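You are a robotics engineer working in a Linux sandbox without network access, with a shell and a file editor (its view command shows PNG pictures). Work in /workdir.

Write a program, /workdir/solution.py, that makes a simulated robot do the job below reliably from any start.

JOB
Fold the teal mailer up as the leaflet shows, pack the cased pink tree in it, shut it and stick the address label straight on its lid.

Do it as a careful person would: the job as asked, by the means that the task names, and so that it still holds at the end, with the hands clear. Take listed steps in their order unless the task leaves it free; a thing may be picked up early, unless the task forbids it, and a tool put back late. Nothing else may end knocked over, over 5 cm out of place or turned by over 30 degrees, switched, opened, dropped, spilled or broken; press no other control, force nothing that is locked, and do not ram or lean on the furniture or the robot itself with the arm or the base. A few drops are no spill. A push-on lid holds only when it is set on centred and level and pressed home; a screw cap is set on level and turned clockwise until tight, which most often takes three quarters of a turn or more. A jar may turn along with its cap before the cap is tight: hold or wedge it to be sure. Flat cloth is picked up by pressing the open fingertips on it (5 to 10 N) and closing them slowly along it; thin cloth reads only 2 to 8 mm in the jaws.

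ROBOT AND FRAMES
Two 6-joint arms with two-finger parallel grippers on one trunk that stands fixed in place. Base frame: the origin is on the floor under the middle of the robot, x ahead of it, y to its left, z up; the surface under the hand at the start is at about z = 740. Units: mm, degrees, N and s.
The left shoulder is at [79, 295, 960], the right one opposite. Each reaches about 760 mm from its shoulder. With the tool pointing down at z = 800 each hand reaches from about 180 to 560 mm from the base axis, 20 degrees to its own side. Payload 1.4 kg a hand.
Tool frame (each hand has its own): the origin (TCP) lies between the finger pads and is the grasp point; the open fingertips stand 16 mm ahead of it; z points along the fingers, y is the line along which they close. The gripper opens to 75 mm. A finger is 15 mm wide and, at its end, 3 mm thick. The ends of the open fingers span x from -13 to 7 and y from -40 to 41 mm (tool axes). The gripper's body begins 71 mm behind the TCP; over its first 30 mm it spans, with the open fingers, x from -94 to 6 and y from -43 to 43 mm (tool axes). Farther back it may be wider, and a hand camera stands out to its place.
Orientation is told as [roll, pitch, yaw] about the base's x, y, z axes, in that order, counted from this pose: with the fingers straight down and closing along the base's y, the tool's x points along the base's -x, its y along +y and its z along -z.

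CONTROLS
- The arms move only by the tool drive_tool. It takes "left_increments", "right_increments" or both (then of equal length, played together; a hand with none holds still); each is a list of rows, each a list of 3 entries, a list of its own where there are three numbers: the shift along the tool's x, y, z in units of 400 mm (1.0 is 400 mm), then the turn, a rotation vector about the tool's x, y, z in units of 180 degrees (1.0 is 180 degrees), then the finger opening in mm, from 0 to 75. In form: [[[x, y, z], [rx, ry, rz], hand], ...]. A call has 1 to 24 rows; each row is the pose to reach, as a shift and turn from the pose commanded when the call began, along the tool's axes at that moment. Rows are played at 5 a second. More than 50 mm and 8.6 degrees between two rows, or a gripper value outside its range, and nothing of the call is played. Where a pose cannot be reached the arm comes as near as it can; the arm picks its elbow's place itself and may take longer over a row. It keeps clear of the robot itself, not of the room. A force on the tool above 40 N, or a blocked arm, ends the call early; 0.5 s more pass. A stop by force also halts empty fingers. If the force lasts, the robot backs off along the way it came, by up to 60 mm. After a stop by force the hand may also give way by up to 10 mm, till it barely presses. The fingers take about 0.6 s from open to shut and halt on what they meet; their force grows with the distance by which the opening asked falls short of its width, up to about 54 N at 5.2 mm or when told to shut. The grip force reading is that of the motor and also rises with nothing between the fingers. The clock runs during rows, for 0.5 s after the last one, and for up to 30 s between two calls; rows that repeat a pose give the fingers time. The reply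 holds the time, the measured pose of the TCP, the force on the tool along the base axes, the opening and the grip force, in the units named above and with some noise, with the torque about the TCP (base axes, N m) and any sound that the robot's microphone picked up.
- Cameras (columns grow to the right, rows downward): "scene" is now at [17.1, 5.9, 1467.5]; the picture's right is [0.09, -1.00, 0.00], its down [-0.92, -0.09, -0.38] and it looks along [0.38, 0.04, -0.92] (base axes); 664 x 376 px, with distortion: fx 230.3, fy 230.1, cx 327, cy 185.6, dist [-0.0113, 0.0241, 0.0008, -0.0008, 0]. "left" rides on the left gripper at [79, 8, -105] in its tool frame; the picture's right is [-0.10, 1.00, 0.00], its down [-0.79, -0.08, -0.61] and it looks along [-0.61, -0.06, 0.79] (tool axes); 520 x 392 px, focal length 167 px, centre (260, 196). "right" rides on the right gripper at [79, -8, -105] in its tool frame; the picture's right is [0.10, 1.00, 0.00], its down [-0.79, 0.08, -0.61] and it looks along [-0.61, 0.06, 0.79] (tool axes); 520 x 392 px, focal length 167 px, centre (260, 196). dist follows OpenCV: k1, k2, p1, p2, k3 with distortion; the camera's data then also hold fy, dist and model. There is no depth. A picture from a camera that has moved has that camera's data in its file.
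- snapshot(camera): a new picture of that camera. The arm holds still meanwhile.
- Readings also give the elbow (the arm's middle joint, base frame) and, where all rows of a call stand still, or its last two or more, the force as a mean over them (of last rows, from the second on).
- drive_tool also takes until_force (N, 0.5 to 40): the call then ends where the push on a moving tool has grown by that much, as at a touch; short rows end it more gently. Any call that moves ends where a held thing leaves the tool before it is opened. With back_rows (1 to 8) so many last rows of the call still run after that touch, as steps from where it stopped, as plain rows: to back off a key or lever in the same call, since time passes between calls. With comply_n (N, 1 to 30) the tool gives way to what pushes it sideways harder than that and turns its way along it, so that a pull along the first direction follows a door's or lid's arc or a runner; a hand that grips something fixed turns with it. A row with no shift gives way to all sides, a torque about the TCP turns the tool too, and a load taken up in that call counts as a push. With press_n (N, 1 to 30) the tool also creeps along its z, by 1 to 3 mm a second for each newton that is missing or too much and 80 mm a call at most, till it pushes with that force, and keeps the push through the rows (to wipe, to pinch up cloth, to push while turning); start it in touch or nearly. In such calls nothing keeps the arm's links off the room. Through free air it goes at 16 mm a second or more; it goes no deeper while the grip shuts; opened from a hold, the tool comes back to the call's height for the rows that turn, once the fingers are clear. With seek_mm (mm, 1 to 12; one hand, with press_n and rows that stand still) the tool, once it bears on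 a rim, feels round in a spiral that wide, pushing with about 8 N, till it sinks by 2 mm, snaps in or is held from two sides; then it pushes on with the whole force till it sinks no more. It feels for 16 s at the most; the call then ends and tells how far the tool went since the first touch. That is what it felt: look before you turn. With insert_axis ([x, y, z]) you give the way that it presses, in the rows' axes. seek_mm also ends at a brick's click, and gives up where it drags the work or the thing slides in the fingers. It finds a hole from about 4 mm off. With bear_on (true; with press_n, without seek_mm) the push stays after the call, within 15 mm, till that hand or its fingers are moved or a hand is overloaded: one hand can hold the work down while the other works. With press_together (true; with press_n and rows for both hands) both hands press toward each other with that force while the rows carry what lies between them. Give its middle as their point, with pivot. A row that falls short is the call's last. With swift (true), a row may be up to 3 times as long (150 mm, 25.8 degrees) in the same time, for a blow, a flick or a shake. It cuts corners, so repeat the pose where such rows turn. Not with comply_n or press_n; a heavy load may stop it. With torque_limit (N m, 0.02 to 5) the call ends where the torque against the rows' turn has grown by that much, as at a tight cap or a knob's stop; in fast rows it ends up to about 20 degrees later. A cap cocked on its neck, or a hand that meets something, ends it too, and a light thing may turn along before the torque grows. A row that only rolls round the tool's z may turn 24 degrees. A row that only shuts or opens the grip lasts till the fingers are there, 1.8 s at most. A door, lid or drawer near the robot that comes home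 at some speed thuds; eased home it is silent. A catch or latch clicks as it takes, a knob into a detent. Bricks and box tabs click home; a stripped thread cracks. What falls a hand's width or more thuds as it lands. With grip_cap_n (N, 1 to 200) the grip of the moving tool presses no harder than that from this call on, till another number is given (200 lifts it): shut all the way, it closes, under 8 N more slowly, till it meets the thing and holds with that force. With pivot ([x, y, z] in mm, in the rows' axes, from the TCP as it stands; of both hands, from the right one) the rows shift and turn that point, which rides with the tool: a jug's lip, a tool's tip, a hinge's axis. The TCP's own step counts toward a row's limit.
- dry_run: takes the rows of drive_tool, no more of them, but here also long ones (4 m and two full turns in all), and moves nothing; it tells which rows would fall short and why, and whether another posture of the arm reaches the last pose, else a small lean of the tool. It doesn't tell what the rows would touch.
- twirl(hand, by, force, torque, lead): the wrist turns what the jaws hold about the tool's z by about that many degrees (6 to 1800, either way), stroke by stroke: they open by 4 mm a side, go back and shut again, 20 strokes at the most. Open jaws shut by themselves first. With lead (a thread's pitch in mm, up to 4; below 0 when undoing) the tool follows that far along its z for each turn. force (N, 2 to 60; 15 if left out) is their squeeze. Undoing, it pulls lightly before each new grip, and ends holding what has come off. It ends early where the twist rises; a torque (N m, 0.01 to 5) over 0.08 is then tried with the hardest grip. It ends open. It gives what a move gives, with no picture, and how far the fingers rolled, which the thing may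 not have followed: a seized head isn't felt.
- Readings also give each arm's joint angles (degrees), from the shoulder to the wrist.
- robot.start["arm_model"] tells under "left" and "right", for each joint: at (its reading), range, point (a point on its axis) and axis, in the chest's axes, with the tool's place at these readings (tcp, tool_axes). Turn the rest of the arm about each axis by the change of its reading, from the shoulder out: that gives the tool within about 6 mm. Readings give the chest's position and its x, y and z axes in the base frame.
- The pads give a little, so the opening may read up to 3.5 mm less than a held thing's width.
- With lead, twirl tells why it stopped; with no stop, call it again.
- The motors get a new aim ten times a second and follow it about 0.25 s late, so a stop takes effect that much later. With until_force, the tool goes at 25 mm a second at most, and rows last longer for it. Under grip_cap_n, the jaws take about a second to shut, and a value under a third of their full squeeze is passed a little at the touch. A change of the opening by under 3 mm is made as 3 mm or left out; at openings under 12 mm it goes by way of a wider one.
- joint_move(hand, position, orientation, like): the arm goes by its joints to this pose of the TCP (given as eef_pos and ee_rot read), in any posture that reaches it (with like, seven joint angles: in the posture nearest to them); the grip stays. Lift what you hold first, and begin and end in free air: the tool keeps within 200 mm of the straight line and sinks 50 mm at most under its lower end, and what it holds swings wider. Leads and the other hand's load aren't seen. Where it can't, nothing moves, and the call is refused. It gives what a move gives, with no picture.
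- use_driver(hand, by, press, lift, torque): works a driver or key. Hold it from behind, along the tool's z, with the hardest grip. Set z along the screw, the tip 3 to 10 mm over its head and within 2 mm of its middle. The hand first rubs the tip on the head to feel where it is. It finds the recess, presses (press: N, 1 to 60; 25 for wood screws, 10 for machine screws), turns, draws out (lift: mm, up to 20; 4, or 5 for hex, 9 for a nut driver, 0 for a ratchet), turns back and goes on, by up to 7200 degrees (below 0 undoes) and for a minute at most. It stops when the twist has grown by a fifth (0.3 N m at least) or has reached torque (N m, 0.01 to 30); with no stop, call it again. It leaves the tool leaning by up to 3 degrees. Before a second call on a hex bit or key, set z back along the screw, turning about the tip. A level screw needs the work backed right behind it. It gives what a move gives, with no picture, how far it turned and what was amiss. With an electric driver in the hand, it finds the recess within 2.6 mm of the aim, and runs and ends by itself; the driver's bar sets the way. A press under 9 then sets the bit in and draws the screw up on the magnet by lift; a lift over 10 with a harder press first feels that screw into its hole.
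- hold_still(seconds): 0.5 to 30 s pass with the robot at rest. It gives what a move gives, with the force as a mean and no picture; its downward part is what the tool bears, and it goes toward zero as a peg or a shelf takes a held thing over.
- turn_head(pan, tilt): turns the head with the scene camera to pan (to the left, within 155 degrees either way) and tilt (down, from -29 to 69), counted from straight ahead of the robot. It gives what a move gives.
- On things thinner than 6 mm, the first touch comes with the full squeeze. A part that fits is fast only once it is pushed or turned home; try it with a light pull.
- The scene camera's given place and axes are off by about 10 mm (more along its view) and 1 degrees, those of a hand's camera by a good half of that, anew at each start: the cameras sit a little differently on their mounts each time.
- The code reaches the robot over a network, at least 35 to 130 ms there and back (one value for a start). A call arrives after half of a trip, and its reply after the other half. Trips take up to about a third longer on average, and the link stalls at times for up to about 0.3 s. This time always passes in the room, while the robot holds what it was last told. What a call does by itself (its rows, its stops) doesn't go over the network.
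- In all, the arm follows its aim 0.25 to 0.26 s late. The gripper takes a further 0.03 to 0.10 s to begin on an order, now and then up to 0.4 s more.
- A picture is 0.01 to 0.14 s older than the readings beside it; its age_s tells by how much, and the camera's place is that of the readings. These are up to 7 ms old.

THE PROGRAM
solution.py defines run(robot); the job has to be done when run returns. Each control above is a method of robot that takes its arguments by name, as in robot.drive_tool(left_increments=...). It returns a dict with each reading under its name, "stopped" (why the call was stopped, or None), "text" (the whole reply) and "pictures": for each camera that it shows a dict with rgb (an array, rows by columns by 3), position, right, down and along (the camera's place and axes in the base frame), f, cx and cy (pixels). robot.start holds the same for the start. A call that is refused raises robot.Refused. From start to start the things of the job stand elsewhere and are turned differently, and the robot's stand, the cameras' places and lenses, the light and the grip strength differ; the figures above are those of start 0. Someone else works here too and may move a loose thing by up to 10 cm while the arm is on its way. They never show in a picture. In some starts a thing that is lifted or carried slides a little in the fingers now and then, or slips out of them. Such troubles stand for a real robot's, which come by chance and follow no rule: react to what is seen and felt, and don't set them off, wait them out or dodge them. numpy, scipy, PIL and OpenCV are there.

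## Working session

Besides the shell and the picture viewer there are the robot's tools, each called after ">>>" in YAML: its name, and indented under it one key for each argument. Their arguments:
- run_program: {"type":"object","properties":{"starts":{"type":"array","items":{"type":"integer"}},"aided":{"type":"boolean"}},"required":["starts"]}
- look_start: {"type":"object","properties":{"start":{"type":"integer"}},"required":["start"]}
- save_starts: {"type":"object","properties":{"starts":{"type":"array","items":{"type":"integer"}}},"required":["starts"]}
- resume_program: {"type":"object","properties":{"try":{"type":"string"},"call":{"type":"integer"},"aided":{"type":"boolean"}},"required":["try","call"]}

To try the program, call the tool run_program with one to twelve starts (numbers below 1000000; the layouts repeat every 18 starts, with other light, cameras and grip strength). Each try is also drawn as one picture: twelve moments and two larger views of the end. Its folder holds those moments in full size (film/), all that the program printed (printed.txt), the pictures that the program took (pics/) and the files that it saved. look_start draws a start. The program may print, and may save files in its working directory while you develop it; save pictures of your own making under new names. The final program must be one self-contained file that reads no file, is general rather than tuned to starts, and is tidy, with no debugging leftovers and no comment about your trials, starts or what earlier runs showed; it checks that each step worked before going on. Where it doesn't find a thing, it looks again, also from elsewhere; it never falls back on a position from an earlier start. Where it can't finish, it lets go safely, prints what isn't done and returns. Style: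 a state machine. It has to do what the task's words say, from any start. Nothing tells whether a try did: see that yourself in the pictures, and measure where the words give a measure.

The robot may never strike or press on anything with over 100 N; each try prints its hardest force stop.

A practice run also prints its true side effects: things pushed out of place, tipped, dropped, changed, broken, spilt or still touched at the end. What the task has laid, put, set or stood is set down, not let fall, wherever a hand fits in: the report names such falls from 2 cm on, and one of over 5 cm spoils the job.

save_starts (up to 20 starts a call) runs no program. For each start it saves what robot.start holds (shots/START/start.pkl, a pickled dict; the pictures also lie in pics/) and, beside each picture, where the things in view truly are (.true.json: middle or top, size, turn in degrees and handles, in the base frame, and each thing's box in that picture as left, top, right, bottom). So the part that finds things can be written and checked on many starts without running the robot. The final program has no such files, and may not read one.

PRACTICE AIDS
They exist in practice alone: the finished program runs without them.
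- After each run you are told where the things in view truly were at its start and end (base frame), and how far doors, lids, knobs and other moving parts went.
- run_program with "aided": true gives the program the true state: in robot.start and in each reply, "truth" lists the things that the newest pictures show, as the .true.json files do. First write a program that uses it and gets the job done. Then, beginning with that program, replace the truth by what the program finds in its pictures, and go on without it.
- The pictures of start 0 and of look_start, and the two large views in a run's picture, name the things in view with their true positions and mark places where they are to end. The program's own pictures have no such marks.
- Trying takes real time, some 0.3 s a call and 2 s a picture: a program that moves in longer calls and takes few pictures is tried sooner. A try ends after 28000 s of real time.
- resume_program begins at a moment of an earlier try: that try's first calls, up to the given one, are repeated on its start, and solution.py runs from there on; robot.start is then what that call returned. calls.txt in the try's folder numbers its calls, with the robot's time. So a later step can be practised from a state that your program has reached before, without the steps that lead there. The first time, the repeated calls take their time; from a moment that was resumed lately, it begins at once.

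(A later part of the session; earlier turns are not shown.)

View /workdir/w/m1.png

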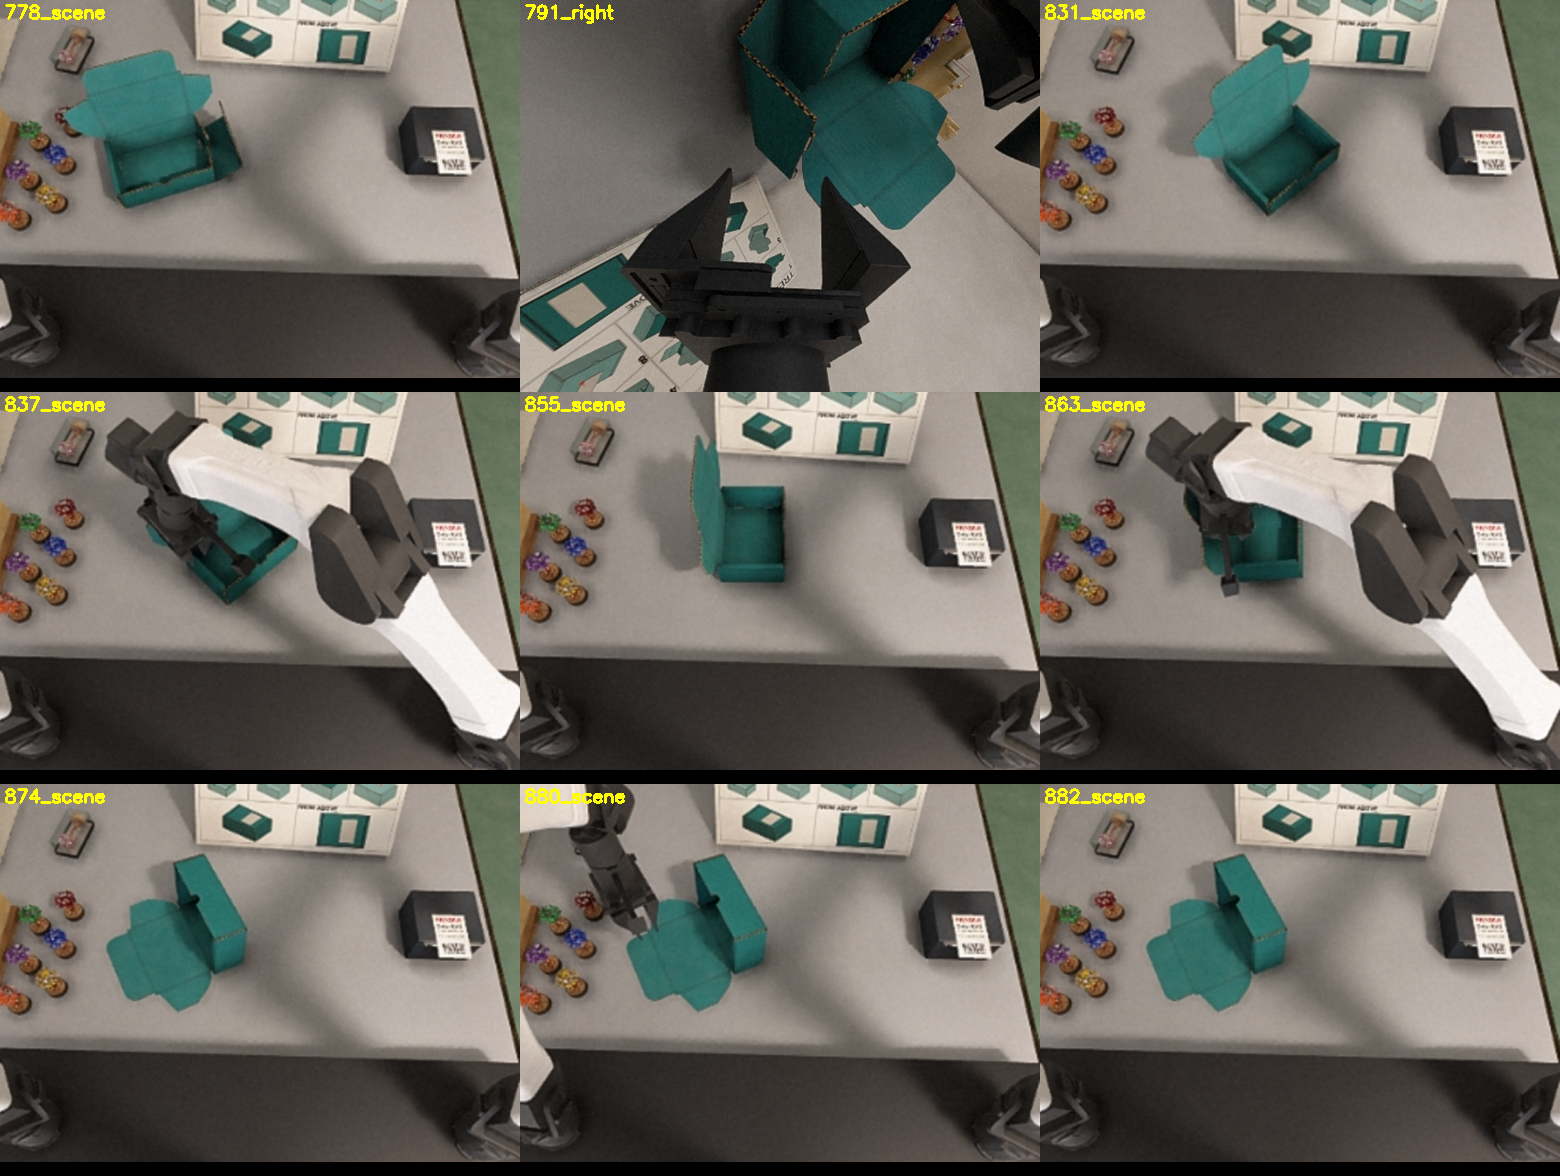

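```bash
cd /workdir; cat src/e_body.py
```

```text
from contextlib import suppress
from copy import deepcopy
from functools import partial
from operator import attrgetter
from scipy.sparse import csgraph, csr_array
from scipy.spatial.distance import cdist
from dd_room import *

# ---------------------------------------------------------------------------
# Moving the arms to true poses, and looking
# ---------------------------------------------------------------------------

RAISED = np.array([-20, -5, 90, 75, 90, 0.0])   # joint angles of an arm that is high over the table


class Trouble(Exception):
    """A step has not gone as it should."""


class Slip(Trouble):
    """What a hand held has left it."""


class Stroke:
    """Poses for a tool to pass, with its opening and the force that its point `at` exerts at each."""

    def __init__(self, poses, gap=None, force=(0, 0, 0), at=None):
        self.poses, self.at = np.reshape(poses, (-1, 4, 4)), at
        self.gaps = None if gap is None else np.broadcast_to(gap, len(self.poses))
        self.forces = np.broadcast_to(force, (len(self.poses), 3))

    def end(self):
        return Stroke(self.poses[-1], None if self.gaps is None else self.gaps[-1], self.forces[-1], self.at)


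class Arm:
    def __init__(self, hand, start):
        self.hand, self.gap, self.held, self.contact = hand, 75.0, np.zeros((0, 4)), TIP
        self.read(start)
        self.adopt()
        self.given_mount = inv(self.measured) @ View(start['pictures'][hand]).given
        self.mount = self.given_mount

    def read(self, reply):
        R = Rotation.from_euler('xyz', reply[f'{self.hand}_ee_rot'], degrees=True)
        self.measured = shift(reply[f'{self.hand}_eef_pos']) @ spin(R.as_rotvec(degrees=True)) @ DOWN
        self.q = inverse(self.hand, self.measured)
        self.opening = reply[f'{self.hand}_finger_gap']

    def adopt(self):
        """Take the measured pose as the commanded one."""
        self.command, self.goal, self.force, self.lead = self.measured, self.q, np.zeros(3), np.zeros(6)

    @property
    def load(self):
        """Torques of the motors beyond the arm's weight."""
        return STIFFNESS * np.radians(inverse(self.hand, self.command) - self.q)

    def lead_rows(self, goals):
        """How far each joint's command has to be ahead of it, against friction."""
        leads = []
        for step in np.diff(np.vstack([self.goal, goals]), axis=0):
            moving = abs(step) > 0.02
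            self.lead = np.where(moving, np.clip(self.lead + 2 * step, -FRICTION, FRICTION), self.lead)
            leads.append(self.lead)
        return np.array(leads)


def loaded(hand, q, contact, force):
    """The joint commands with which a point of the tool exerts a force while the arm stands at q."""
    torques = (levers(hand, q, apply(forward(hand, q), contact)) @ force[..., None])[..., 0]
    return q + torques * (FLEX + np.degrees(1 / STIFFNESS))


def joined(ball_sets):
    return tuple(np.concatenate(part) for part in zip(*ball_sets))


def ball_distance(points, centres, radii):
    flat = points.reshape(-1, 3)
    parts = np.array_split(flat, 1 + len(flat) * len(radii) // 10 ** 6)
    return np.concatenate([(cdist(part, centres) - radii).min(1) for part in parts]).reshape(points.shape[:-1])


def row_count(A, B, pace, turn):
    return int(np.ceil(max(norm(B[:3, 3] - A[:3, 3]) / pace, norm(rotvec(inv(A) @ B)) / turn, 1e-6)))


class Body:
    """The robot together with what is believed about it and the mailer."""

    def __init__(self, robot):
        self.robot, self.belief, self.room = robot, Belief(), None
        self.arms = {hand: Arm(hand, robot.start) for hand in SIDE}
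        self.random, self.clicked = np.random.default_rng(0), False
        self.shunned, self.mishaps = [], []   # poses of a hand and spots of the mailer with which the present job failed

    def call(self, control, **arguments):
        try:
            reply = getattr(self.robot, control)(**arguments)
        except self.robot.Refused as refusal:
            raise Trouble(f'{control} was refused: {refusal}')
        if 'time_s' in reply:
            for arm in self.arms.values():
                arm.read(reply)
        self.clicked |= any(line.startswith('heard') and 'click' in line for line in reply['text'].splitlines())
        return reply

    def tool(self, hand):
        arm = self.arms[hand]
        return self.belief.tool(hand, arm.q, arm.load)

    def aim(self, hand):
        return self.belief.tool(hand, self.arms[hand].goal)

    def balls_at(self, hand, q, gap, load=0):
        """Balls that cover an arm and what it holds."""
        (centres, radii), held = self.belief.balls(hand, q, gap, load), self.arms[hand].held
        carried = carry(self.belief.tool(hand, q, load), held[:, :3])
        return np.concatenate([centres, carried], -2), np.r_[radii, held[:, 3]]

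    def balls(self, hand):
        arm = self.arms[hand]
        return self.balls_at(hand, arm.q, max(arm.opening, 0), arm.load)

    def wait(self, seconds):
        for part in np.diff(np.linspace(0, seconds, int(np.ceil(seconds / 30)) + 1)):
            self.call('hold_still', seconds=float(part))

    def play(self, tracks, rest=0, **options):
        """Play rows of (joint goals, openings, forces) for one hand or both; returns the replies' text."""
        commands, gaps = {}, {}
        for hand, (goals, openings, forces) in tracks.items():
            arm = self.arms[hand]
            q = loaded(hand, goals, arm.contact, forces) + arm.lead_rows(goals)
            commands[hand] = np.concatenate([[arm.command], forward(hand, np.clip(q, Q_MIN + 1, Q_MAX - 1))])
            gaps[hand] = np.clip(openings, 0, 75)
            arm.goal, arm.gap, arm.force = goals[-1], gaps[hand][-1], forces[-1]
        rows = []
        for i in range(len(goals)):
            count = max(row_count(C[i], C[i + 1], 48, 8.4) for C in commands.values())
            rows += [{hand: (blend(C[i], C[i + 1], (k + 1) / count), gaps[hand][i]) for hand, C in commands.items()}
                     for k in range(count)]
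        rows += rest * rows[-1:]
        text = ''
        for first in range(0, len(rows), 24):
            chunk = rows[first:first + 24]
            for hand in tracks:
                steps = inv(self.arms[hand].command) @ np.array([row[hand][0] for row in chunk])
                options[f'{hand}_increments'] = [
                    [(step[:3, 3] / 400).tolist(), (rotvec(step) / 180).tolist(), float(row[hand][1])]
                    for step, row in zip(steps, chunk)]
            reply = self.call('drive_tool', **options)
            text += reply['text']
            if reply['stopped'] or 'out of reach' in reply['text']:
                for hand in tracks:
                    self.arms[hand].adopt()
                reason = reply['stopped'] or 'out of reach'
                raise (Slip if 'left the tool' in reason else Trouble)(f'a move ended early: {reason}')
            for hand in tracks:
                self.arms[hand].command = chunk[-1][hand][0]
        return text

    def move(self, strokes, sliding=False, **options):
        """Move the tools along straight lines through the poses of their strokes. Where card is meant to be
        sliding in the fingers, a stop for that is passed over."""
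        for _ in range(4 * sliding):
            with suppress(Slip):
                return self.trace(strokes, **options)
            strokes = {hand: stroke.end() for hand, stroke in strokes.items()}
        return self.trace(strokes, **options)

    def trace(self, strokes, pace=20, turn=5, rest=0, **options):
        keys = {}
        for hand, stroke in strokes.items():
            arm = self.arms[hand]
            arm.contact = arm.contact if stroke.at is None else stroke.at
            gaps = np.full(len(stroke.poses), arm.gap) if stroke.gaps is None else stroke.gaps
            keys[hand] = (np.concatenate([[self.aim(hand)], stroke.poses]), np.r_[arm.gap, gaps],
                          np.vstack([arm.force, stroke.forces]))
        parts = {hand: [] for hand in keys}
        for i in range(len(stroke.poses)):
            count = max(max(row_count(poses[i], poses[i + 1], pace, turn), int(norm(forces[i + 1] - forces[i]) / 5))
                        for poses, _, forces in keys.values())
            t = np.arange(1, count + 1) / count
            for hand, (poses, gaps, forces) in keys.items():
                goals = self.belief.joints(hand, blend(poses[i], poses[i + 1], t))
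                if joint_margin(goals).min() < -6:
                    raise Trouble(f'the {hand} hand cannot follow its path')
                parts[hand].append((goals, gaps[i] + t * (gaps[i + 1] - gaps[i]),
                                    forces[i] + t[:, None] * (forces[i + 1] - forces[i])))
        return self.play({hand: [np.concatenate(p) for p in zip(*parts[hand])] for hand in parts}, rest, **options)

    def go(self, hand, poses, gap=None, force=(0, 0, 0), at=None, **options):
        return self.move({hand: Stroke(poses, gap, force, at)}, **options)

    def can_take(self, hand, pose, force):
        """Tells if the command for a pose and a force stays within the joints' range and off the trunk."""
        command = loaded(hand, self.belief.joints(hand, pose), TIP, force)
        return joint_margin(command) > 1.5 and (off_trunk(arm_balls(hand, command, 0)[0]) - RADII).min() > BERTH - 4

    def grip(self, hand, gap, rest=3, **options):
        arm = self.arms[hand]
        return self.play({hand: (arm.goal[None], np.array([gap]), arm.force[None])}, rest, **options)

    def settle(self, hand, pose=None, within=0.8):
        """In free air, trim the command until the fingertips are where they should be."""
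        arm = self.arms[hand]
        if pose is not None:
            self.go(hand, pose, rest=1)
        for _ in range(4):
            if norm(apply(arm.measured, TIP) - apply(forward(hand, arm.goal), TIP)) < within:
                return
            miss = arm.goal - arm.q
            arm.lead = np.clip(arm.lead + miss + 0.5 * FRICTION * np.sign(miss) * (abs(miss) > 0.08), -1.2, 1.2)
            self.grip(hand, arm.gap, rest=1)

    def distances(self, centres, others):
        """Distances of points from the things on the table, the table, the trunk and the other arm's balls."""
        table = centres[..., 2] - TABLE
        things = self.room.obstacles(centres) if self.room else table
        return things, table, off_trunk(centres) - BERTH / 2, ball_distance(centres, *others) - 10

    def clearance(self, hand, q, gap):
        """Distances of an arm at the readings q from the mailer, and those other distances."""
        centres, radii = self.balls_at(hand, q, gap)
        card = card_distance(self.belief.box @ folded(self.belief.folds), centres).min(0)
        return (np.stack([card, *self.distances(centres, self.balls(OTHER[hand]))], -2) - radii).min(-1)

    def waypoints(self, tools, low):
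        """Poses of a tool that may lie on the way between two others."""
        if not low:
            height, lean = grid((15, 40, 90, 150), (0, 0.5, 1)).T[..., None]
            return shift(0, 0, (1 - lean) * height) @ tools @ shift(0, 0, -lean * height)
        aside = shift(self.random.normal((0, 0, 65), (60, 100, 20), (300, 2, 3)))
        between = blend(*tools, 1 - self.random.random((300, 2)) ** 2) @ spin(self.random.normal(0, 18, (300, 2, 3)))
        return np.concatenate([shift(0, 0, grid((30, 50, 65, 85))) @ tools, aside @ between])

    def free_way(self, hand, start, end, gap, low):
        """Joint angles that lead through free air from one posture to another, by a road map whose roads are
        checked as they are needed. Near its ends the way may be about as tight as they are.
        A low way goes round things rather than over them."""
        ends = np.array([start, end])
        tight, tools = np.minimum(self.clearance(hand, ends, gap), 25), self.belief.tool(hand, ends)
        marks = np.array([TIP, WRIST_CENTRE])

        def lack(q):
            if not len(q):
                return np.zeros(0)
            away = norm(carry(self.belief.tool(hand, q), marks)[:, None] - carry(tools, marks)).mean(-1)
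            needed = np.minimum((tight + away[..., None] / 8).min(1) - 3, 18 if low else 22)
            return np.maximum((needed - self.clearance(hand, q, gap)).max(1), -joint_margin(q))

        def road(a, b):
            return np.linspace(a, b, int(abs(b - a).max() / 1.5) + 2)[1:]

        if lack(road(start, end)).max() <= 0:
            return road(start, end)
        share = np.array([0.15, 0.3, 0.6, 1])[:, None, None]
        nodes = np.vstack([ends, *self.belief.joints(hand, self.waypoints(tools, low)), *(ends + share * (RAISED - ends)),
                           *(ends + share * (RAISED - ends) * (0, 1, 1, 1, 0, 0))])
        kept = 110 if low else 40
        for allowed in (0, 0, 0, 3, 6, 12):
            nodes = nodes[(lack(nodes) <= allowed) | (np.arange(len(nodes)) < 2)]
            nodes = nodes[np.r_[:min(len(nodes), kept), max(len(nodes) - 40, kept):len(nodes)]]
            lengths, checked = cdist(*2 * [nodes * (1, 1, 1, 0.6, 0.6, 0.4)]) ** 1.2 + 8, set()
            lifts = low * np.maximum(self.belief.tool(hand, nodes)[:, 2, 3] - tools[:, 2, 3].min(), 0) / 70
            lengths *= 1 + lifts ** 2 + lifts[:, None] ** 2
            first, second = np.triu_indices(len(nodes), 1)
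            for t in (0.5, 0.25, 0.75):
                free = lack(nodes[first] + t * (nodes[second] - nodes[first])) <= allowed
                lengths[first[~free], second[~free]] = lengths[second[~free], first[~free]] = 0
                first, second = first[free], second[free]
            for _ in range(100):
                before, chain = csgraph.dijkstra(lengths, indices=1, return_predecessors=True)[1], [0]
                while chain[-1] not in (1, -9999):
                    chain.append(before[chain[-1]])
                if chain[-1] != 1:
                    break
                for a, b in zip(chain, chain[1:]):
                    if (a, b) not in checked and lack(road(nodes[a], nodes[b])).max() > allowed:
                        lengths[a, b] = lengths[b, a] = 0
                        break
                    checked.add((a, b))
                else:
                    return np.vstack([road(nodes[a], nodes[b]) for a, b in zip(chain, chain[1:])])
            seeds = ends[self.random.integers(2, size=80)]
            seeds += self.random.random((80, 1)) ** 2 * (nodes[self.random.integers(len(nodes), size=80)] - seeds)
            steps = self.random.normal((0, -0.4, -0.4, 0, 0, 0), 1, seeds.shape) * self.random.uniform(2, 15, (80, 1))
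            nodes = np.vstack([nodes, seeds + steps])
        raise Trouble(f'no free way for the {hand} hand')

    def travel(self, hand, pose, gap=None, low=False):
        """Take a hand through free air to a pose, slowly where it passes near things.
        What would take harm from a fall is carried low and gently."""
        arm = self.arms[hand]
        gap = arm.gap if gap is None else gap
        start, end = arm.goal, self.belief.joints(hand, pose)
        if joint_margin(end) < 0:
            raise Trouble(f'the {hand} hand cannot reach its place')
        if gap < arm.gap - 3:
            self.grip(hand, gap, rest=2)
        q = self.free_way(hand, start, end, arm.opening if len(arm.held) else arm.gap, low)
        tools = forward(hand, np.vstack([start, q]))
        haste = np.clip(self.clearance(hand, q, arm.gap)[:, :2].min(1) / 45, 0.3, 0.5 if low else 1)
        effort = np.cumsum(np.maximum(norm(np.diff(tools[:, :3, 3], axis=0)) / 36,
                                      norm(rotvec(inv(tools[:-1]) @ tools[1:])) / 8) / haste)
        marks = np.linspace(0, effort[-1], int(effort[-1]) + 2)[1:]
        q = vec(*[np.interp(marks, np.r_[0, effort], column) for column in np.vstack([start, q]).T])
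        self.play({hand: (q, np.full(len(q), arm.gap), np.zeros((len(q), 3)))}, rest=1)
        if gap != arm.gap:
            self.grip(hand, gap, rest=2)

    def snapshot(self, camera):
        return View(self.call('snapshot', camera=camera)['pictures'][camera])

    def camera(self, name, view, x=None):
        """The true pose of the camera that took a picture just now."""
        if name == 'scene':
            return self.belief.scene(view.given, x)
        arm = self.arms[name]
        return self.belief.tool(name, inverse(name, view.given @ inv(arm.given_mount)), arm.load, x) @ arm.mount

    def both_arms(self):
        return joined(map(self.balls, SIDE))

    def sight(self, name, view):
        riding = np.concatenate([np.full(len(self.balls(hand)[1]), hand == name) for hand in SIDE])
        doubt = np.repeat((0.3, 0.03) if name == 'scene' else (0.7, 0.15), 3)
        return view, partial(self.camera, name, view), doubt, riding

    def look(self, *cameras, guesses=(), views=None):
        """Learn from the pictures of these cameras if the mailer fits them. Each guess (crease angles by name)
        is tried too. A poor fit is tried again with more doubt. A panel that is not seen is sought, if a guess
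        names it or all cameras are looking."""
        views = views or {name: self.snapshot(name) for name in cameras}
        sights, balls, belief = [self.sight(*item) for item in views.items()], self.both_arms(), self.belief
        belief.doubt()

        def attempt(guess, doubt=0, first=None, handicap=8):
            trial = deepcopy(belief)
            trial.doubt(doubt)
            trial.x = trial.x if first is None else first.copy()
            for crease, angle in guess.items():
                trial.expect_fold(crease, angle, 7)
            for _ in range(3):
                fit = trial.fit(sights, balls)
                moved, trial.x = abs(fit.x - trial.x).max(), fit.x
                if moved < 3:
                    break
            fit.merit -= handicap
            return fit

        by_merit = attrgetter('merit')
        best = max([attempt({}, handicap=0), *map(attempt, guesses)], key=by_merit)
        for doubt in (6, 15, 40):
            if best.share < 0.72:
                best = max(best, attempt({}, doubt, handicap=20), key=by_merit)
        named = np.array([len(views) > 2 or any(panel.name in guess for guess in guesses) for panel in PANELS])
        sought = belief.locked | (abs(belief.folds) < 2) | ~named
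        while best.share > 0.35 and sought.sum() < len(PANELS) and (suspects := best.suspects(~sought)):
            sought[suspects[0]] = True
            angle = best.scan(suspects[0])
            if abs(angle - best.folds[suspects[0]]) > 5:
                best = max(best, attempt({PANELS[suspects[0]].name: angle}, 2, best.x, 14), key=by_merit)
        if best.good:
            belief.x, belief.P = best.x, best.P
        return best
```

```bash
cd /workdir; cat src/c_sight.py src/d_belief.py
```

```text
from scipy.linalg import block_diag
from scipy.optimize import least_squares
from b_mailer import *

# ---------------------------------------------------------------------------
# Pictures
# ---------------------------------------------------------------------------


class View:
    """A picture with its lens, the pose given for its camera, and its colours balanced."""

    def __init__(self, picture):
        self.given = shift(picture['position'])
        self.given[:3, :3] = np.c_[picture['right'], picture['down'], picture['along']]
        self.focal = np.array([picture['f'], picture.get('fy', picture['f'])])
        self.centre = np.array([picture['cx'], picture['cy']])
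        self.lens = picture.get('dist', (0, 0, 0, 0, 0))
        rgb = np.asarray(picture['rgb'], np.float32)
        self.size = np.array(rgb.shape[1::-1])
        top, spread = rgb.max(2), np.ptp(rgb, axis=2)
        grey = rgb[(spread < 0.3 * top) & (top > 70) & (top < 240)]
        if len(grey) > 2000:
            rgb = rgb / np.median(grey / grey.mean(1, keepdims=True), 0)
        self.rgb, self.light = rgb, rgb.mean(2)
        self.teal = rgb[..., 1:].mean(2) - rgb[..., 0]

    def project(self, camera, points):
        p = apply(inv(camera), points)
        x, y = np.moveaxis(p[..., :2] / np.maximum(p[..., 2:], 1e-3), -1, 0)
        k1, k2, p1, p2, k3 = self.lens
        r = np.minimum(x * x + y * y, 4)
        k = 1 + k1 * r + k2 * r * r + k3 * r ** 3
        return self.centre + self.focal * vec(x * k + 2 * p1 * x * y + p2 * (r + 2 * x * x),
                                              y * k + 2 * p2 * x * y + p1 * (r + 2 * y * y))

    def shows(self, pixels, border=3):
        return ((pixels > border) & (pixels < self.size - 1 - border)).all(-1)

    def across(self, camera, points, tangents, outward):
        """Pixels of points on a rim, and the rim's outward normals in the picture."""
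        u = self.project(camera, points)
        t = unit(self.project(camera, points + 0.1 * tangents) - u)
        n = vec(t[:, 1], -t[:, 0])
        scale = 10 * ((self.project(camera, points + 0.1 * outward) - u) * n).sum(1)
        return u, n * np.sign(scale)[:, None], np.maximum(abs(scale), 1e-3)


def sample(image, pixels):
    pixels = np.clip(pixels, -1e4, 1e4).astype(np.float32)
    return cv2.remap(image, pixels[..., 0], pixels[..., 1], cv2.INTER_LINEAR, borderMode=cv2.BORDER_REPLICATE)


def profiles(image, pixels, normals, offsets):
    """The image along each normal, smoothed along the rim."""
    line = pixels[:, None] + normals[:, None] * offsets[:, None]
    side = vec(-normals[:, 1], normals[:, 0])[:, None]
    return sum(sample(image, line + k * side) for k in (-1, 0, 1)) / 3


def fall(profile):
    """How much a profile of half-pixel steps drops at each of them."""
    drop = np.zeros_like(profile)
    drop[:, 2:-2] = (profile[:, :-4] + profile[:, 1:-3] - profile[:, 3:-1] - profile[:, 4:]) / 2
    return drop


def peak(values, best, offsets):
    rows, best = np.arange(len(best)), best.clip(1, len(offsets) - 2)
    a, b, c = (values[rows, best + k] for k in (-1, 0, 1))
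    return offsets[best] + np.clip(0.25 * (a - c) / np.minimum(a - 2 * b + c, -1e-6), -0.5, 0.5)


# ---------------------------------------------------------------------------
# Where a hand's camera sits, from the outline of its fingers
# ---------------------------------------------------------------------------

FINGER_BACK = np.array([(-53, 23), (-44, 19.5), (-32, 14.7), (-20, 9.7), (-10, 6), (-2, 4.8), (5, 3.6),
                        (12, 2.4), (16, 1.7)]).T
FINGER_SLOPE = np.array([(-32, -43.6), (-20, -35.5), (-10, -29.5), (0, -23), (8, -17.1), (14, -10.6)]).T


def finger_outline(gap):
    """Points on the fingers' outline as the camera sees it, with tangents and outward directions."""
    rows, half = [], 0.52 * gap
    for s in (1, -1):
        for z in np.arange(14, -50, -2.0):
            below, here, above = np.interp([z - 0.5, z, z + 0.5], *FINGER_BACK)
            rows.append([(6 + (16 - z) / 64, s * (half + here), z), (0, s * (below - above), -1), (0, s, 0)])
        rows += 6 * [[(6, s * (half + 0.85), 16), (0, 1, 0), (0, 0, 1)]]
        if gap > 60:
            rows += [[(np.interp(z, *FINGER_SLOPE), s * half, z), (-1, 0, -1), (-1, 0, 0)]
                     for z in np.arange(10, -30, -2.0)]
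            rows += [[(x, s * (half + 23), -62), (1, 0, 0), (0, 0, -1)] for x in np.arange(4, -15, -2.0)]
    return np.array(rows, float).transpose(1, 0, 2)


def fit_mount(nominal, shots):
    """The camera's true pose on the tool, and the share of the outline that agrees with it."""
    def attempt(d):
        for reach in (12, 8, 5, 3, 2, 2):
            offsets, found = np.arange(-reach - 2, reach + 2.1, 0.5), []
            for view, gap in shots:
                points, tangents, outward = finger_outline(gap)
                u, n, _ = view.across(nominal @ nudge(d), points, tangents, outward)
                rise = -fall(profiles(view.light, u, n, offsets))
                edge = u + n * peak(rise, rise.argmax(1), offsets)[:, None]
                found.append((view, points, edge, n, rise.max(1) > 20))

            def misses(d):
                return np.concatenate([np.where(seen, ((view.project(nominal @ nudge(d), p) - edge) * n).sum(1), 9)
                                       for view, p, edge, n, seen in found])

            d = least_squares(lambda d: np.r_[misses(d), d[3:] / 0.4], d, loss='cauchy',
                              f_scale=max(0.3, reach / 8), max_nfev=12).x
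        return np.mean(abs(misses(d)) < 0.7), nominal @ nudge(d)

    share, mount = max((attempt(np.array([0, 0, z, 0, 0, 0.0])) for z in (-12, 0, 12)), key=lambda a: a[0])
    return mount, share


# ---------------------------------------------------------------------------
# Fitting the mailer's rims to a picture
# ---------------------------------------------------------------------------

def ray_entry(planes, eye, rays):
    """Where rays enter a convex body, in ray lengths (inf for a miss), and by which plane."""
    slope = rays @ planes[:, :3].T
    t = -(planes[:, 3] + planes[:, :3] @ eye) / np.where(slope == 0, 1e-12, slope)
    inward, leave = np.where(slope < 0, t, -np.inf), np.where(slope >= 0, t, np.inf).min(1)
    enter = inward.max(1)
    return np.where((enter < leave) & (leave > 0), enter, np.inf), inward.argmax(1)


def first_card(frames, eye, points):
    """Along rays through points: distance (1 at the point), the panel met, and if by a face."""
    depth, which, face = np.full(len(points), np.inf), np.full(len(points), -1), np.zeros(len(points), bool)
    for i, (panel, M) in enumerate(zip(PANELS, frames)):
        t, plane = ray_entry(panel.planes, apply(inv(M), eye), (points - eye) @ M[:3, :3])
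        nearer = t < depth
        depth[nearer], which[nearer], face[nearer] = t[nearer], i, plane[nearer] < 2
    return depth, which, face


def behind_balls(eye, points, centres, radii):
    rays, offsets = unit(points - eye), centres - eye
    outside = norm(offsets) > radii + 8
    offsets, radii = offsets[outside], radii[outside]
    along = rays @ offsets.T
    return ((along > 0) & (along < norm(points - eye)[:, None] + radii)
            & (norm(offsets) ** 2 - along ** 2 < (radii + 2) ** 2)).any(1)


class Rims:
    """The rims that a camera, posed in the mailer's frame, ought to show: steps from teal to something else,
    and lines where a cut edge looks thin and has teal on both sides."""

    def __init__(self, view, camera, folds, balls):
        self.view, self.camera, self.frames = view, camera, folded(folds)
        eye, M = camera[:3, 3], self.frames[RIM_PANEL]
        middle, face = apply(M, RIM + (0, 0, CARD / 2)), M[:, :3, 2]
        outward, rays = np.einsum('nij,nj->ni', M[:, :3, :3], RIM_NORMAL), unit(middle - eye)
        tangent = np.cross(face, outward)
        aside = np.cross(tangent, rays)
        u, n, scale = view.across(camera, middle, tangent, unit(aside))
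        k = np.flatnonzero(view.shows(u) & (apply(inv(camera), middle)[:, 2] > 20) & (norm(aside) > 0.3))
        k = k[~behind_balls(eye, middle[k], *balls)]
        middle, face, pixel, panel = middle[k], face[k], unit(aside[k]) / scale[k, None], RIM_PANEL[k]
        cut, slant = (outward[k] * rays[k]).sum(1) < 0, (face * unit(pixel)).sum(1)
        sides = np.array([-1, 1])[:, None, None]
        corners = middle + face * CARD / 2 * np.where(cut, sides[..., 0] * np.sign(slant),
                                                      -np.sign((face * rays[k]).sum(1)))[..., None]
        probes = np.stack([corners + 2.2 * sides * pixel, corners - 1.1 * sides * pixel])
        depth, which, teal = (a.reshape(2, 2, -1) for a in first_card(self.frames, eye, probes.reshape(-1, 3)))
        lit, width = teal[0] & ((which[0] == panel) | (depth[0] > 0.99)), cut * abs(slant) * CARD * scale[k]
        line = lit.all(0) & (0.35 < width) & (width < 2) & ~RIM_ON_CREASE[k] & ~RIM_IN_SLOT[k]
        step = (lit & ~line & (depth[1] > np.where(RIM_ON_CREASE[k], 9, 0.97))
                & (~teal[1] | RIM_IN_SLOT[k] & (scale[k] > 0.6) & (which[0] == panel)))
        chosen = np.vstack([step, line])
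        self.points = np.concatenate([corners, middle[None]])[chosen]
        self.normals = np.stack([n[k], -n[k], n[k]])[chosen]
        self.panel, self.is_line = np.tile(panel, (3, 1))[chosen], chosen.nonzero()[0] == 2
        self.pixels = view.project(camera, self.points)

    def jacobian(self, about):
        """Pixels that each sample moves outward as the camera is nudged, and as the creases turn."""
        slope = vec(*[100 * ((self.view.project(self.camera, self.points + 0.01 * e) - self.pixels)
                             * self.normals).sum(1) for e in np.eye(3)])
        creases = [np.cross(self.points - apply(M, panel.pivot), slope) @ (M[:3, :3] @ panel.axis)
                   for panel, M in zip(PANELS, self.frames)]
        return (np.c_[-slope, -np.radians(np.cross(self.points - about, slope))],
                np.radians(vec(*creases)) * RIDES_ON[self.panel])

    def search(self, reach):
        """Offsets to the nearest clear step or line, and where there is one."""
        if not len(reach):
            return reach, reach > 0
        offsets = np.arange(-np.ceil(reach.max()) - 4, np.ceil(reach.max()) + 4.1, 0.5)
        teal, light = (profiles(image, self.pixels, self.normals, offsets)
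                       for image in (self.view.teal, self.view.light))
        share, inside = teal / np.maximum(light, 12), np.roll(teal, 4, 1)
        banks = np.minimum(np.roll(share, 4, 1), np.roll(share, -4, 1))
        outside = np.minimum(np.roll(teal, -2, 1), np.roll(teal, -4, 1))
        lines = self.is_line[:, None]
        signal = np.where(lines, (np.roll(share, 4, 1) + np.roll(share, -4, 1)) / 2 - share, fall(teal))
        strength = np.where(lines, 3 * signal / np.maximum(banks, 0.1), 2 * signal / np.maximum(inside, 1))
        clear = np.where(lines, (banks > 0.4) & (share < 0.88 * banks),
                         (inside > np.maximum(0.4 * np.roll(light, 4, 1), 8)) & (outside < 0.62 * inside))
        clear &= ((signal >= np.roll(signal, 1, 1)) & (signal > np.roll(signal, -1, 1)) & (strength > 0.3)
                  & (abs(offsets) <= reach[:, None]))
        score = clear * np.minimum(strength, 1) * np.exp(-1.4 * (offsets / reach[:, None]) ** 2)
        return peak(signal, score.argmax(1), offsets), score.max(1) > 0


class Shot:
    """A picture, its camera's pose in the mailer's frame, and balls that hide things; some ride with the camera."""

    def __init__(self, view, camera, centres, radii, riding):
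        self.view, self.camera, self.centres, self.radii, self.riding = view, camera, centres, radii, riding
        self.about = apply(camera, (0, 0, 120))
        cells = grid(*2 * [np.arange(-350, 351, 7)], [0])
        pixels = view.project(camera, cells)
        teal = cv2.erode(view.teal / np.maximum(view.light, 20), np.ones((5, 5), np.uint8))
        self.teal = cells[view.shows(pixels) & (apply(inv(camera), cells)[:, 2] > 20)
                          & (sample(teal, pixels[None])[0] > 0.4)]

    def strays(self, change, folds):
        """How much of the teal in the picture these crease angles do not account for."""
        moved = nudge(change, self.about)
        return np.isinf(first_card(folded(folds), (moved @ self.camera)[:3, 3], apply(moved, self.teal))[0]).sum()

    def rims(self, change, folds):
        moved = nudge(change, self.about)
        centres = np.where(self.riding[:, None], apply(moved, self.centres), self.centres)
        return Rims(self.view, moved @ self.camera, folds, (centres, self.radii))


class Fit:
    """The change of the crease angles and of each camera's pose that best explains the pictures."""

    def __init__(self, shots, folds, prior, rounds=8):
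        self.shots, self.change, doubt, known = shots, np.zeros(len(prior)), prior, inv(prior)
        for _ in range(rounds):
            self.folds, self.moves = folds + self.change[:len(folds)], self.change[len(folds):].reshape(-1, 6)
            self.rims = [shot.rims(move, self.folds) for shot, move in zip(shots, self.moves)]
            parts = [rims.jacobian(shot.about + move[:3]) for rims, shot, move in zip(self.rims, shots, self.moves)]
            cameras, creases = zip(*parts)
            J = np.c_[np.vstack(creases), block_diag(*cameras)]
            reach = np.clip(2.5 * np.sqrt((J @ doubt * J).sum(1)), 2, 45)
            reaches = np.split(reach, np.cumsum([len(rims.panel) for rims in self.rims]))
            offset, found = map(np.concatenate, zip(*[rims.search(r) for rims, r in zip(self.rims, reaches)]))
            step = np.zeros(len(prior))
            for narrow in (0.6, 0.36, 0.24, 0.15, 0.12, 0.12):
                width = np.maximum(reach * narrow, 0.6)
                weight = found / (1 + ((offset - J @ step) / width) ** 2) ** 2 / (4 * width ** 2)
                information = (J.T * weight) @ J + known
                step = np.linalg.solve(information, (J.T * weight) @ offset - known @ self.change)
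            self.change, self.spread = self.change + step, inv(information)
            doubt = 3 * self.spread + 0.3 * doubt
        self.panel = np.concatenate([rims.panel for rims in self.rims])
        self.agrees = found & (abs(offset - J @ step) < 1.2)
        self.share, self.merit = self.agrees.sum() / max(len(self.agrees), 1), self.rate(self.agrees, self.folds)
        faint = np.concatenate([rims.is_line for rims in self.rims])
        self.good = self.agrees.sum() > max(30, 1.1 * np.where(faint, 0.3, 1) @ ~self.agrees)

    def rate(self, agrees, folds):
        strays = sum(shot.strays(move, folds) for shot, move in zip(self.shots, self.moves))
        return agrees.sum() - 0.7 * (~agrees).sum() - strays

    def suspects(self, loose):
        """Those of the loose creases whose panels are not seen where they should be, the worst first."""
        agree, ought = (np.bincount(self.panel, weights, len(PANELS)) for weights in (self.agrees, None))
        lack = (0.6 * ought - agree) * loose
        return [i for i in np.argsort(-lack) if lack[i] > 3]

    def scan(self, crease):
        """The angle of one crease at which most rims agree with the pictures."""
        def worth(angle):
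            folds = np.where(np.arange(len(PANELS)) == crease, angle, self.folds)
            rims = [shot.rims(move, folds) for shot, move in zip(self.shots, self.moves)]
            return self.rate(np.concatenate([r.search(np.full(len(r.panel), 3.0))[1] for r in rims]), folds)

        return max(np.arange(max(self.folds[crease] - 60, -12), min(self.folds[crease] + 61, 125), 5), key=worth)


def top_view(view, camera, image, cells, height=TABLE):
    """An image laid flat on a level plane, and where the picture covers it."""
    pixels = view.project(camera, vec(cells[..., 0], cells[..., 1], height))
    return sample(image, pixels), view.shows(pixels, 1)


def find_mailer(view, camera, folds, balls, guess=(380, 0, 0), reach=180):
    """Pose of the mailer: its outline, as the camera casts it on the table, is tried at every place and turn."""
    cell, half, eye = 5.0, 70, camera[:3, 3]
    cells = vec(*np.meshgrid(np.arange(-200, 1050, cell), np.arange(-700, 700, cell), indexing='ij'), TABLE)
    share, covered = top_view(view, camera, view.teal / np.maximum(view.light, 20), cells)
    unseen = ~covered | (cells[..., 0] < 185) | behind_balls(eye, cells.reshape(-1, 3), *balls).reshape(covered.shape)
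    evidence = np.where(unseen, 0, np.where(share > 0.4, 1, -1)).astype(np.float32)
    frames, best = folded(folds), (-np.inf, guess)
    for turns in (np.arange(-reach, reach, 4), np.arange(-8, 9, 2)):
        x, y, middle = best[1]
        for yaw in middle + turns:
            stencil = np.zeros(2 * [2 * half + 1], np.uint8)
            for panel, M in zip(PANELS, on_table(x, y, yaw) @ frames):
                rays = carry(M, panel.corners) - eye
                corners = (eye + rays * (TABLE - eye[2]) / rays[:, 2:] - (x, y, 0))[:, 1::-1] / cell + half
                cv2.fillConvexPoly(stencil, np.rint(16 * corners).astype(np.int32), 1, shift=4)
            stencil = 2.0 * stencil - cv2.dilate(stencil, np.ones((7, 7), np.uint8))
            score = cv2.matchTemplate(evidence, stencil.astype(np.float32), cv2.TM_CCORR) / abs(stencil).sum()
            i, j = np.unravel_index(score.argmax(), score.shape)
            best = max(best, (score[i, j], np.r_[cells[i + half, j + half, :2], yaw]), key=lambda b: b[0])
    return on_table(*best[1])
from c_sight import *

# ---------------------------------------------------------------------------
# What is believed about the arms, the cameras and the mailer: one Kalman filter
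# ---------------------------------------------------------------------------


class Belief:
    JOINTS = {'left': slice(0, 6), 'right': slice(6, 12)}
    SEAT = {'left': slice(12, 18), 'right': slice(18, 24)}
    STAND, SCENE, BOX, FOLDS = slice(24, 30), slice(30, 36), slice(36, 42), slice(42, 42 + len(PANELS))

    def __init__(self):
        sigma = np.r_[2 * [1.5, 1.5, 1.5, 2, 2, 2], 2 * [1.5, 1.5, 1.5, 0.3, 0.3, 0.3], 5, 5, 5, 0.5, 0.7, 0.5,
                      10, 10, 14, 1, 1, 1, 20, 20, 0.1, 0.03, 0.03, 4, np.full(len(PANELS), 0.2)]
        self.x, self.P = np.zeros(len(sigma)), np.diag(sigma ** 2)
        self.x[self.STAND][4] = -0.6
        self.anchor = on_table(0, 0, 0)
        self.locked = np.array([panel.name.endswith(('bottom', 'top')) for panel in PANELS])   # too narrow to be seen

    def seat(self, hand, x):
        return nudge(x[..., self.STAND], (60, 0, 960)) @ nudge(x[..., self.SEAT[hand]], shoulder(hand))

    def links_at(self, hand, q, load, x=None):
        """The angles that the links truly have at the readings q."""
        x = self.x if x is None else x
        return q + x[..., self.JOINTS[hand]] - FLEX * (weight_torque(hand, q) + load)

    def tool(self, hand, q, load=0, x=None):
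        x = self.x if x is None else x
        return self.seat(hand, x) @ forward(hand, self.links_at(hand, q, load, x))

    def joints(self, hand, M):
        """The readings at which the unloaded tool truly has the pose M."""
        q = inverse(hand, inv(self.seat(hand, self.x)) @ M) - self.x[self.JOINTS[hand]]
        return q + FLEX * weight_torque(hand, q)

    def balls(self, hand, q, gap, load=0):
        centres, radii = arm_balls(hand, self.links_at(hand, q, load), gap)
        return carry(self.seat(hand, self.x), centres), radii

    def scene(self, given, x=None):
        return given @ nudge((self.x if x is None else x)[..., self.SCENE])

    def box_at(self, x):
        return nudge(x[..., self.BOX], self.anchor[:3, 3]) @ self.anchor

    @property
    def box(self):
        return self.box_at(self.x)

    @property
    def folds(self):
        return self.x[self.FOLDS]

    def fold(self, name):
        return self.folds[INDEX[name]]

    def reset(self, index, value, sigma):
        self.x[index], self.P[index, :], self.P[:, index] = value, 0, 0
        self.P[index, index] = np.square(sigma)

    def expect_fold(self, name, angle, sigma):
        self.reset(self.FOLDS.start + INDEX[name], angle, 0.3 if name.endswith('top') else sigma)

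    def lock_fold(self, name, angle, sigma=0.5):
        self.expect_fold(name, angle, sigma)
        self.locked[INDEX[name]] = True

    def doubt(self, scale=1.0):
        """Creases that have been bent creep unless they are locked, and the mailer is easily nudged."""
        bent = np.minimum(abs(self.folds), 50)
        bent[INDEX['lid']] = bent[INDEX['back']] / 2
        index = np.r_[self.BOX, self.FOLDS]
        self.P[index, index] += np.square(scale * np.r_[0.15, 0.15, 0, 0, 0, 0.1, (0.1 + bent / 35) * ~self.locked])

    def expect_box(self, pose=None, slide=0.0, turn=0.0, tilt=0.05):
        """The mailer may have moved on the table, to about this pose."""
        self.anchor = on_table(*spot(self.box if pose is None else pose))
        index = self.BOX.start + np.arange(6)
        self.x[index] = 0
        self.P[index, index] += np.square([slide, slide, 0, 0, 0, turn])
        self.reset(index[2:5], 0, [0.1 + tilt, tilt, tilt])

    def fit(self, sights, balls):
        """Fit the mailer to pictures. A sight is a picture, its camera's pose as a function of the states,
        the doubt that is left in that pose, and which of the balls that hide things ride with the camera."""
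        states = self.x + 1e-3 * np.vstack([0 * self.x, np.eye(len(self.x))])
        shots, H, noises = [], [np.eye(len(self.x))[self.FOLDS]], [np.full(len(PANELS), 0.2)]
        for view, camera_at, noise, riding in sights:
            cameras = inv(self.box_at(states)) @ camera_at(states)
            shots.append(Shot(view, cameras[0], apply(inv(self.box), balls[0]), balls[1], riding))
            moves, about = cameras[1:] @ inv(cameras[0]), shots[-1].about
            H.append(1e3 * np.c_[apply(moves, about) - about, rotvec(moves)].T)
            noises.append(noise)
        H = np.vstack(H)
        prior = H @ self.P @ H.T + np.diag(np.concatenate(noises) ** 2)
        fit, gain = Fit(shots, self.folds, prior), self.P @ H.T @ inv(prior)
        fit.x, fit.P = self.x + gain @ fit.change, self.P - gain @ (prior - fit.spread) @ gain.T
        return fit
```

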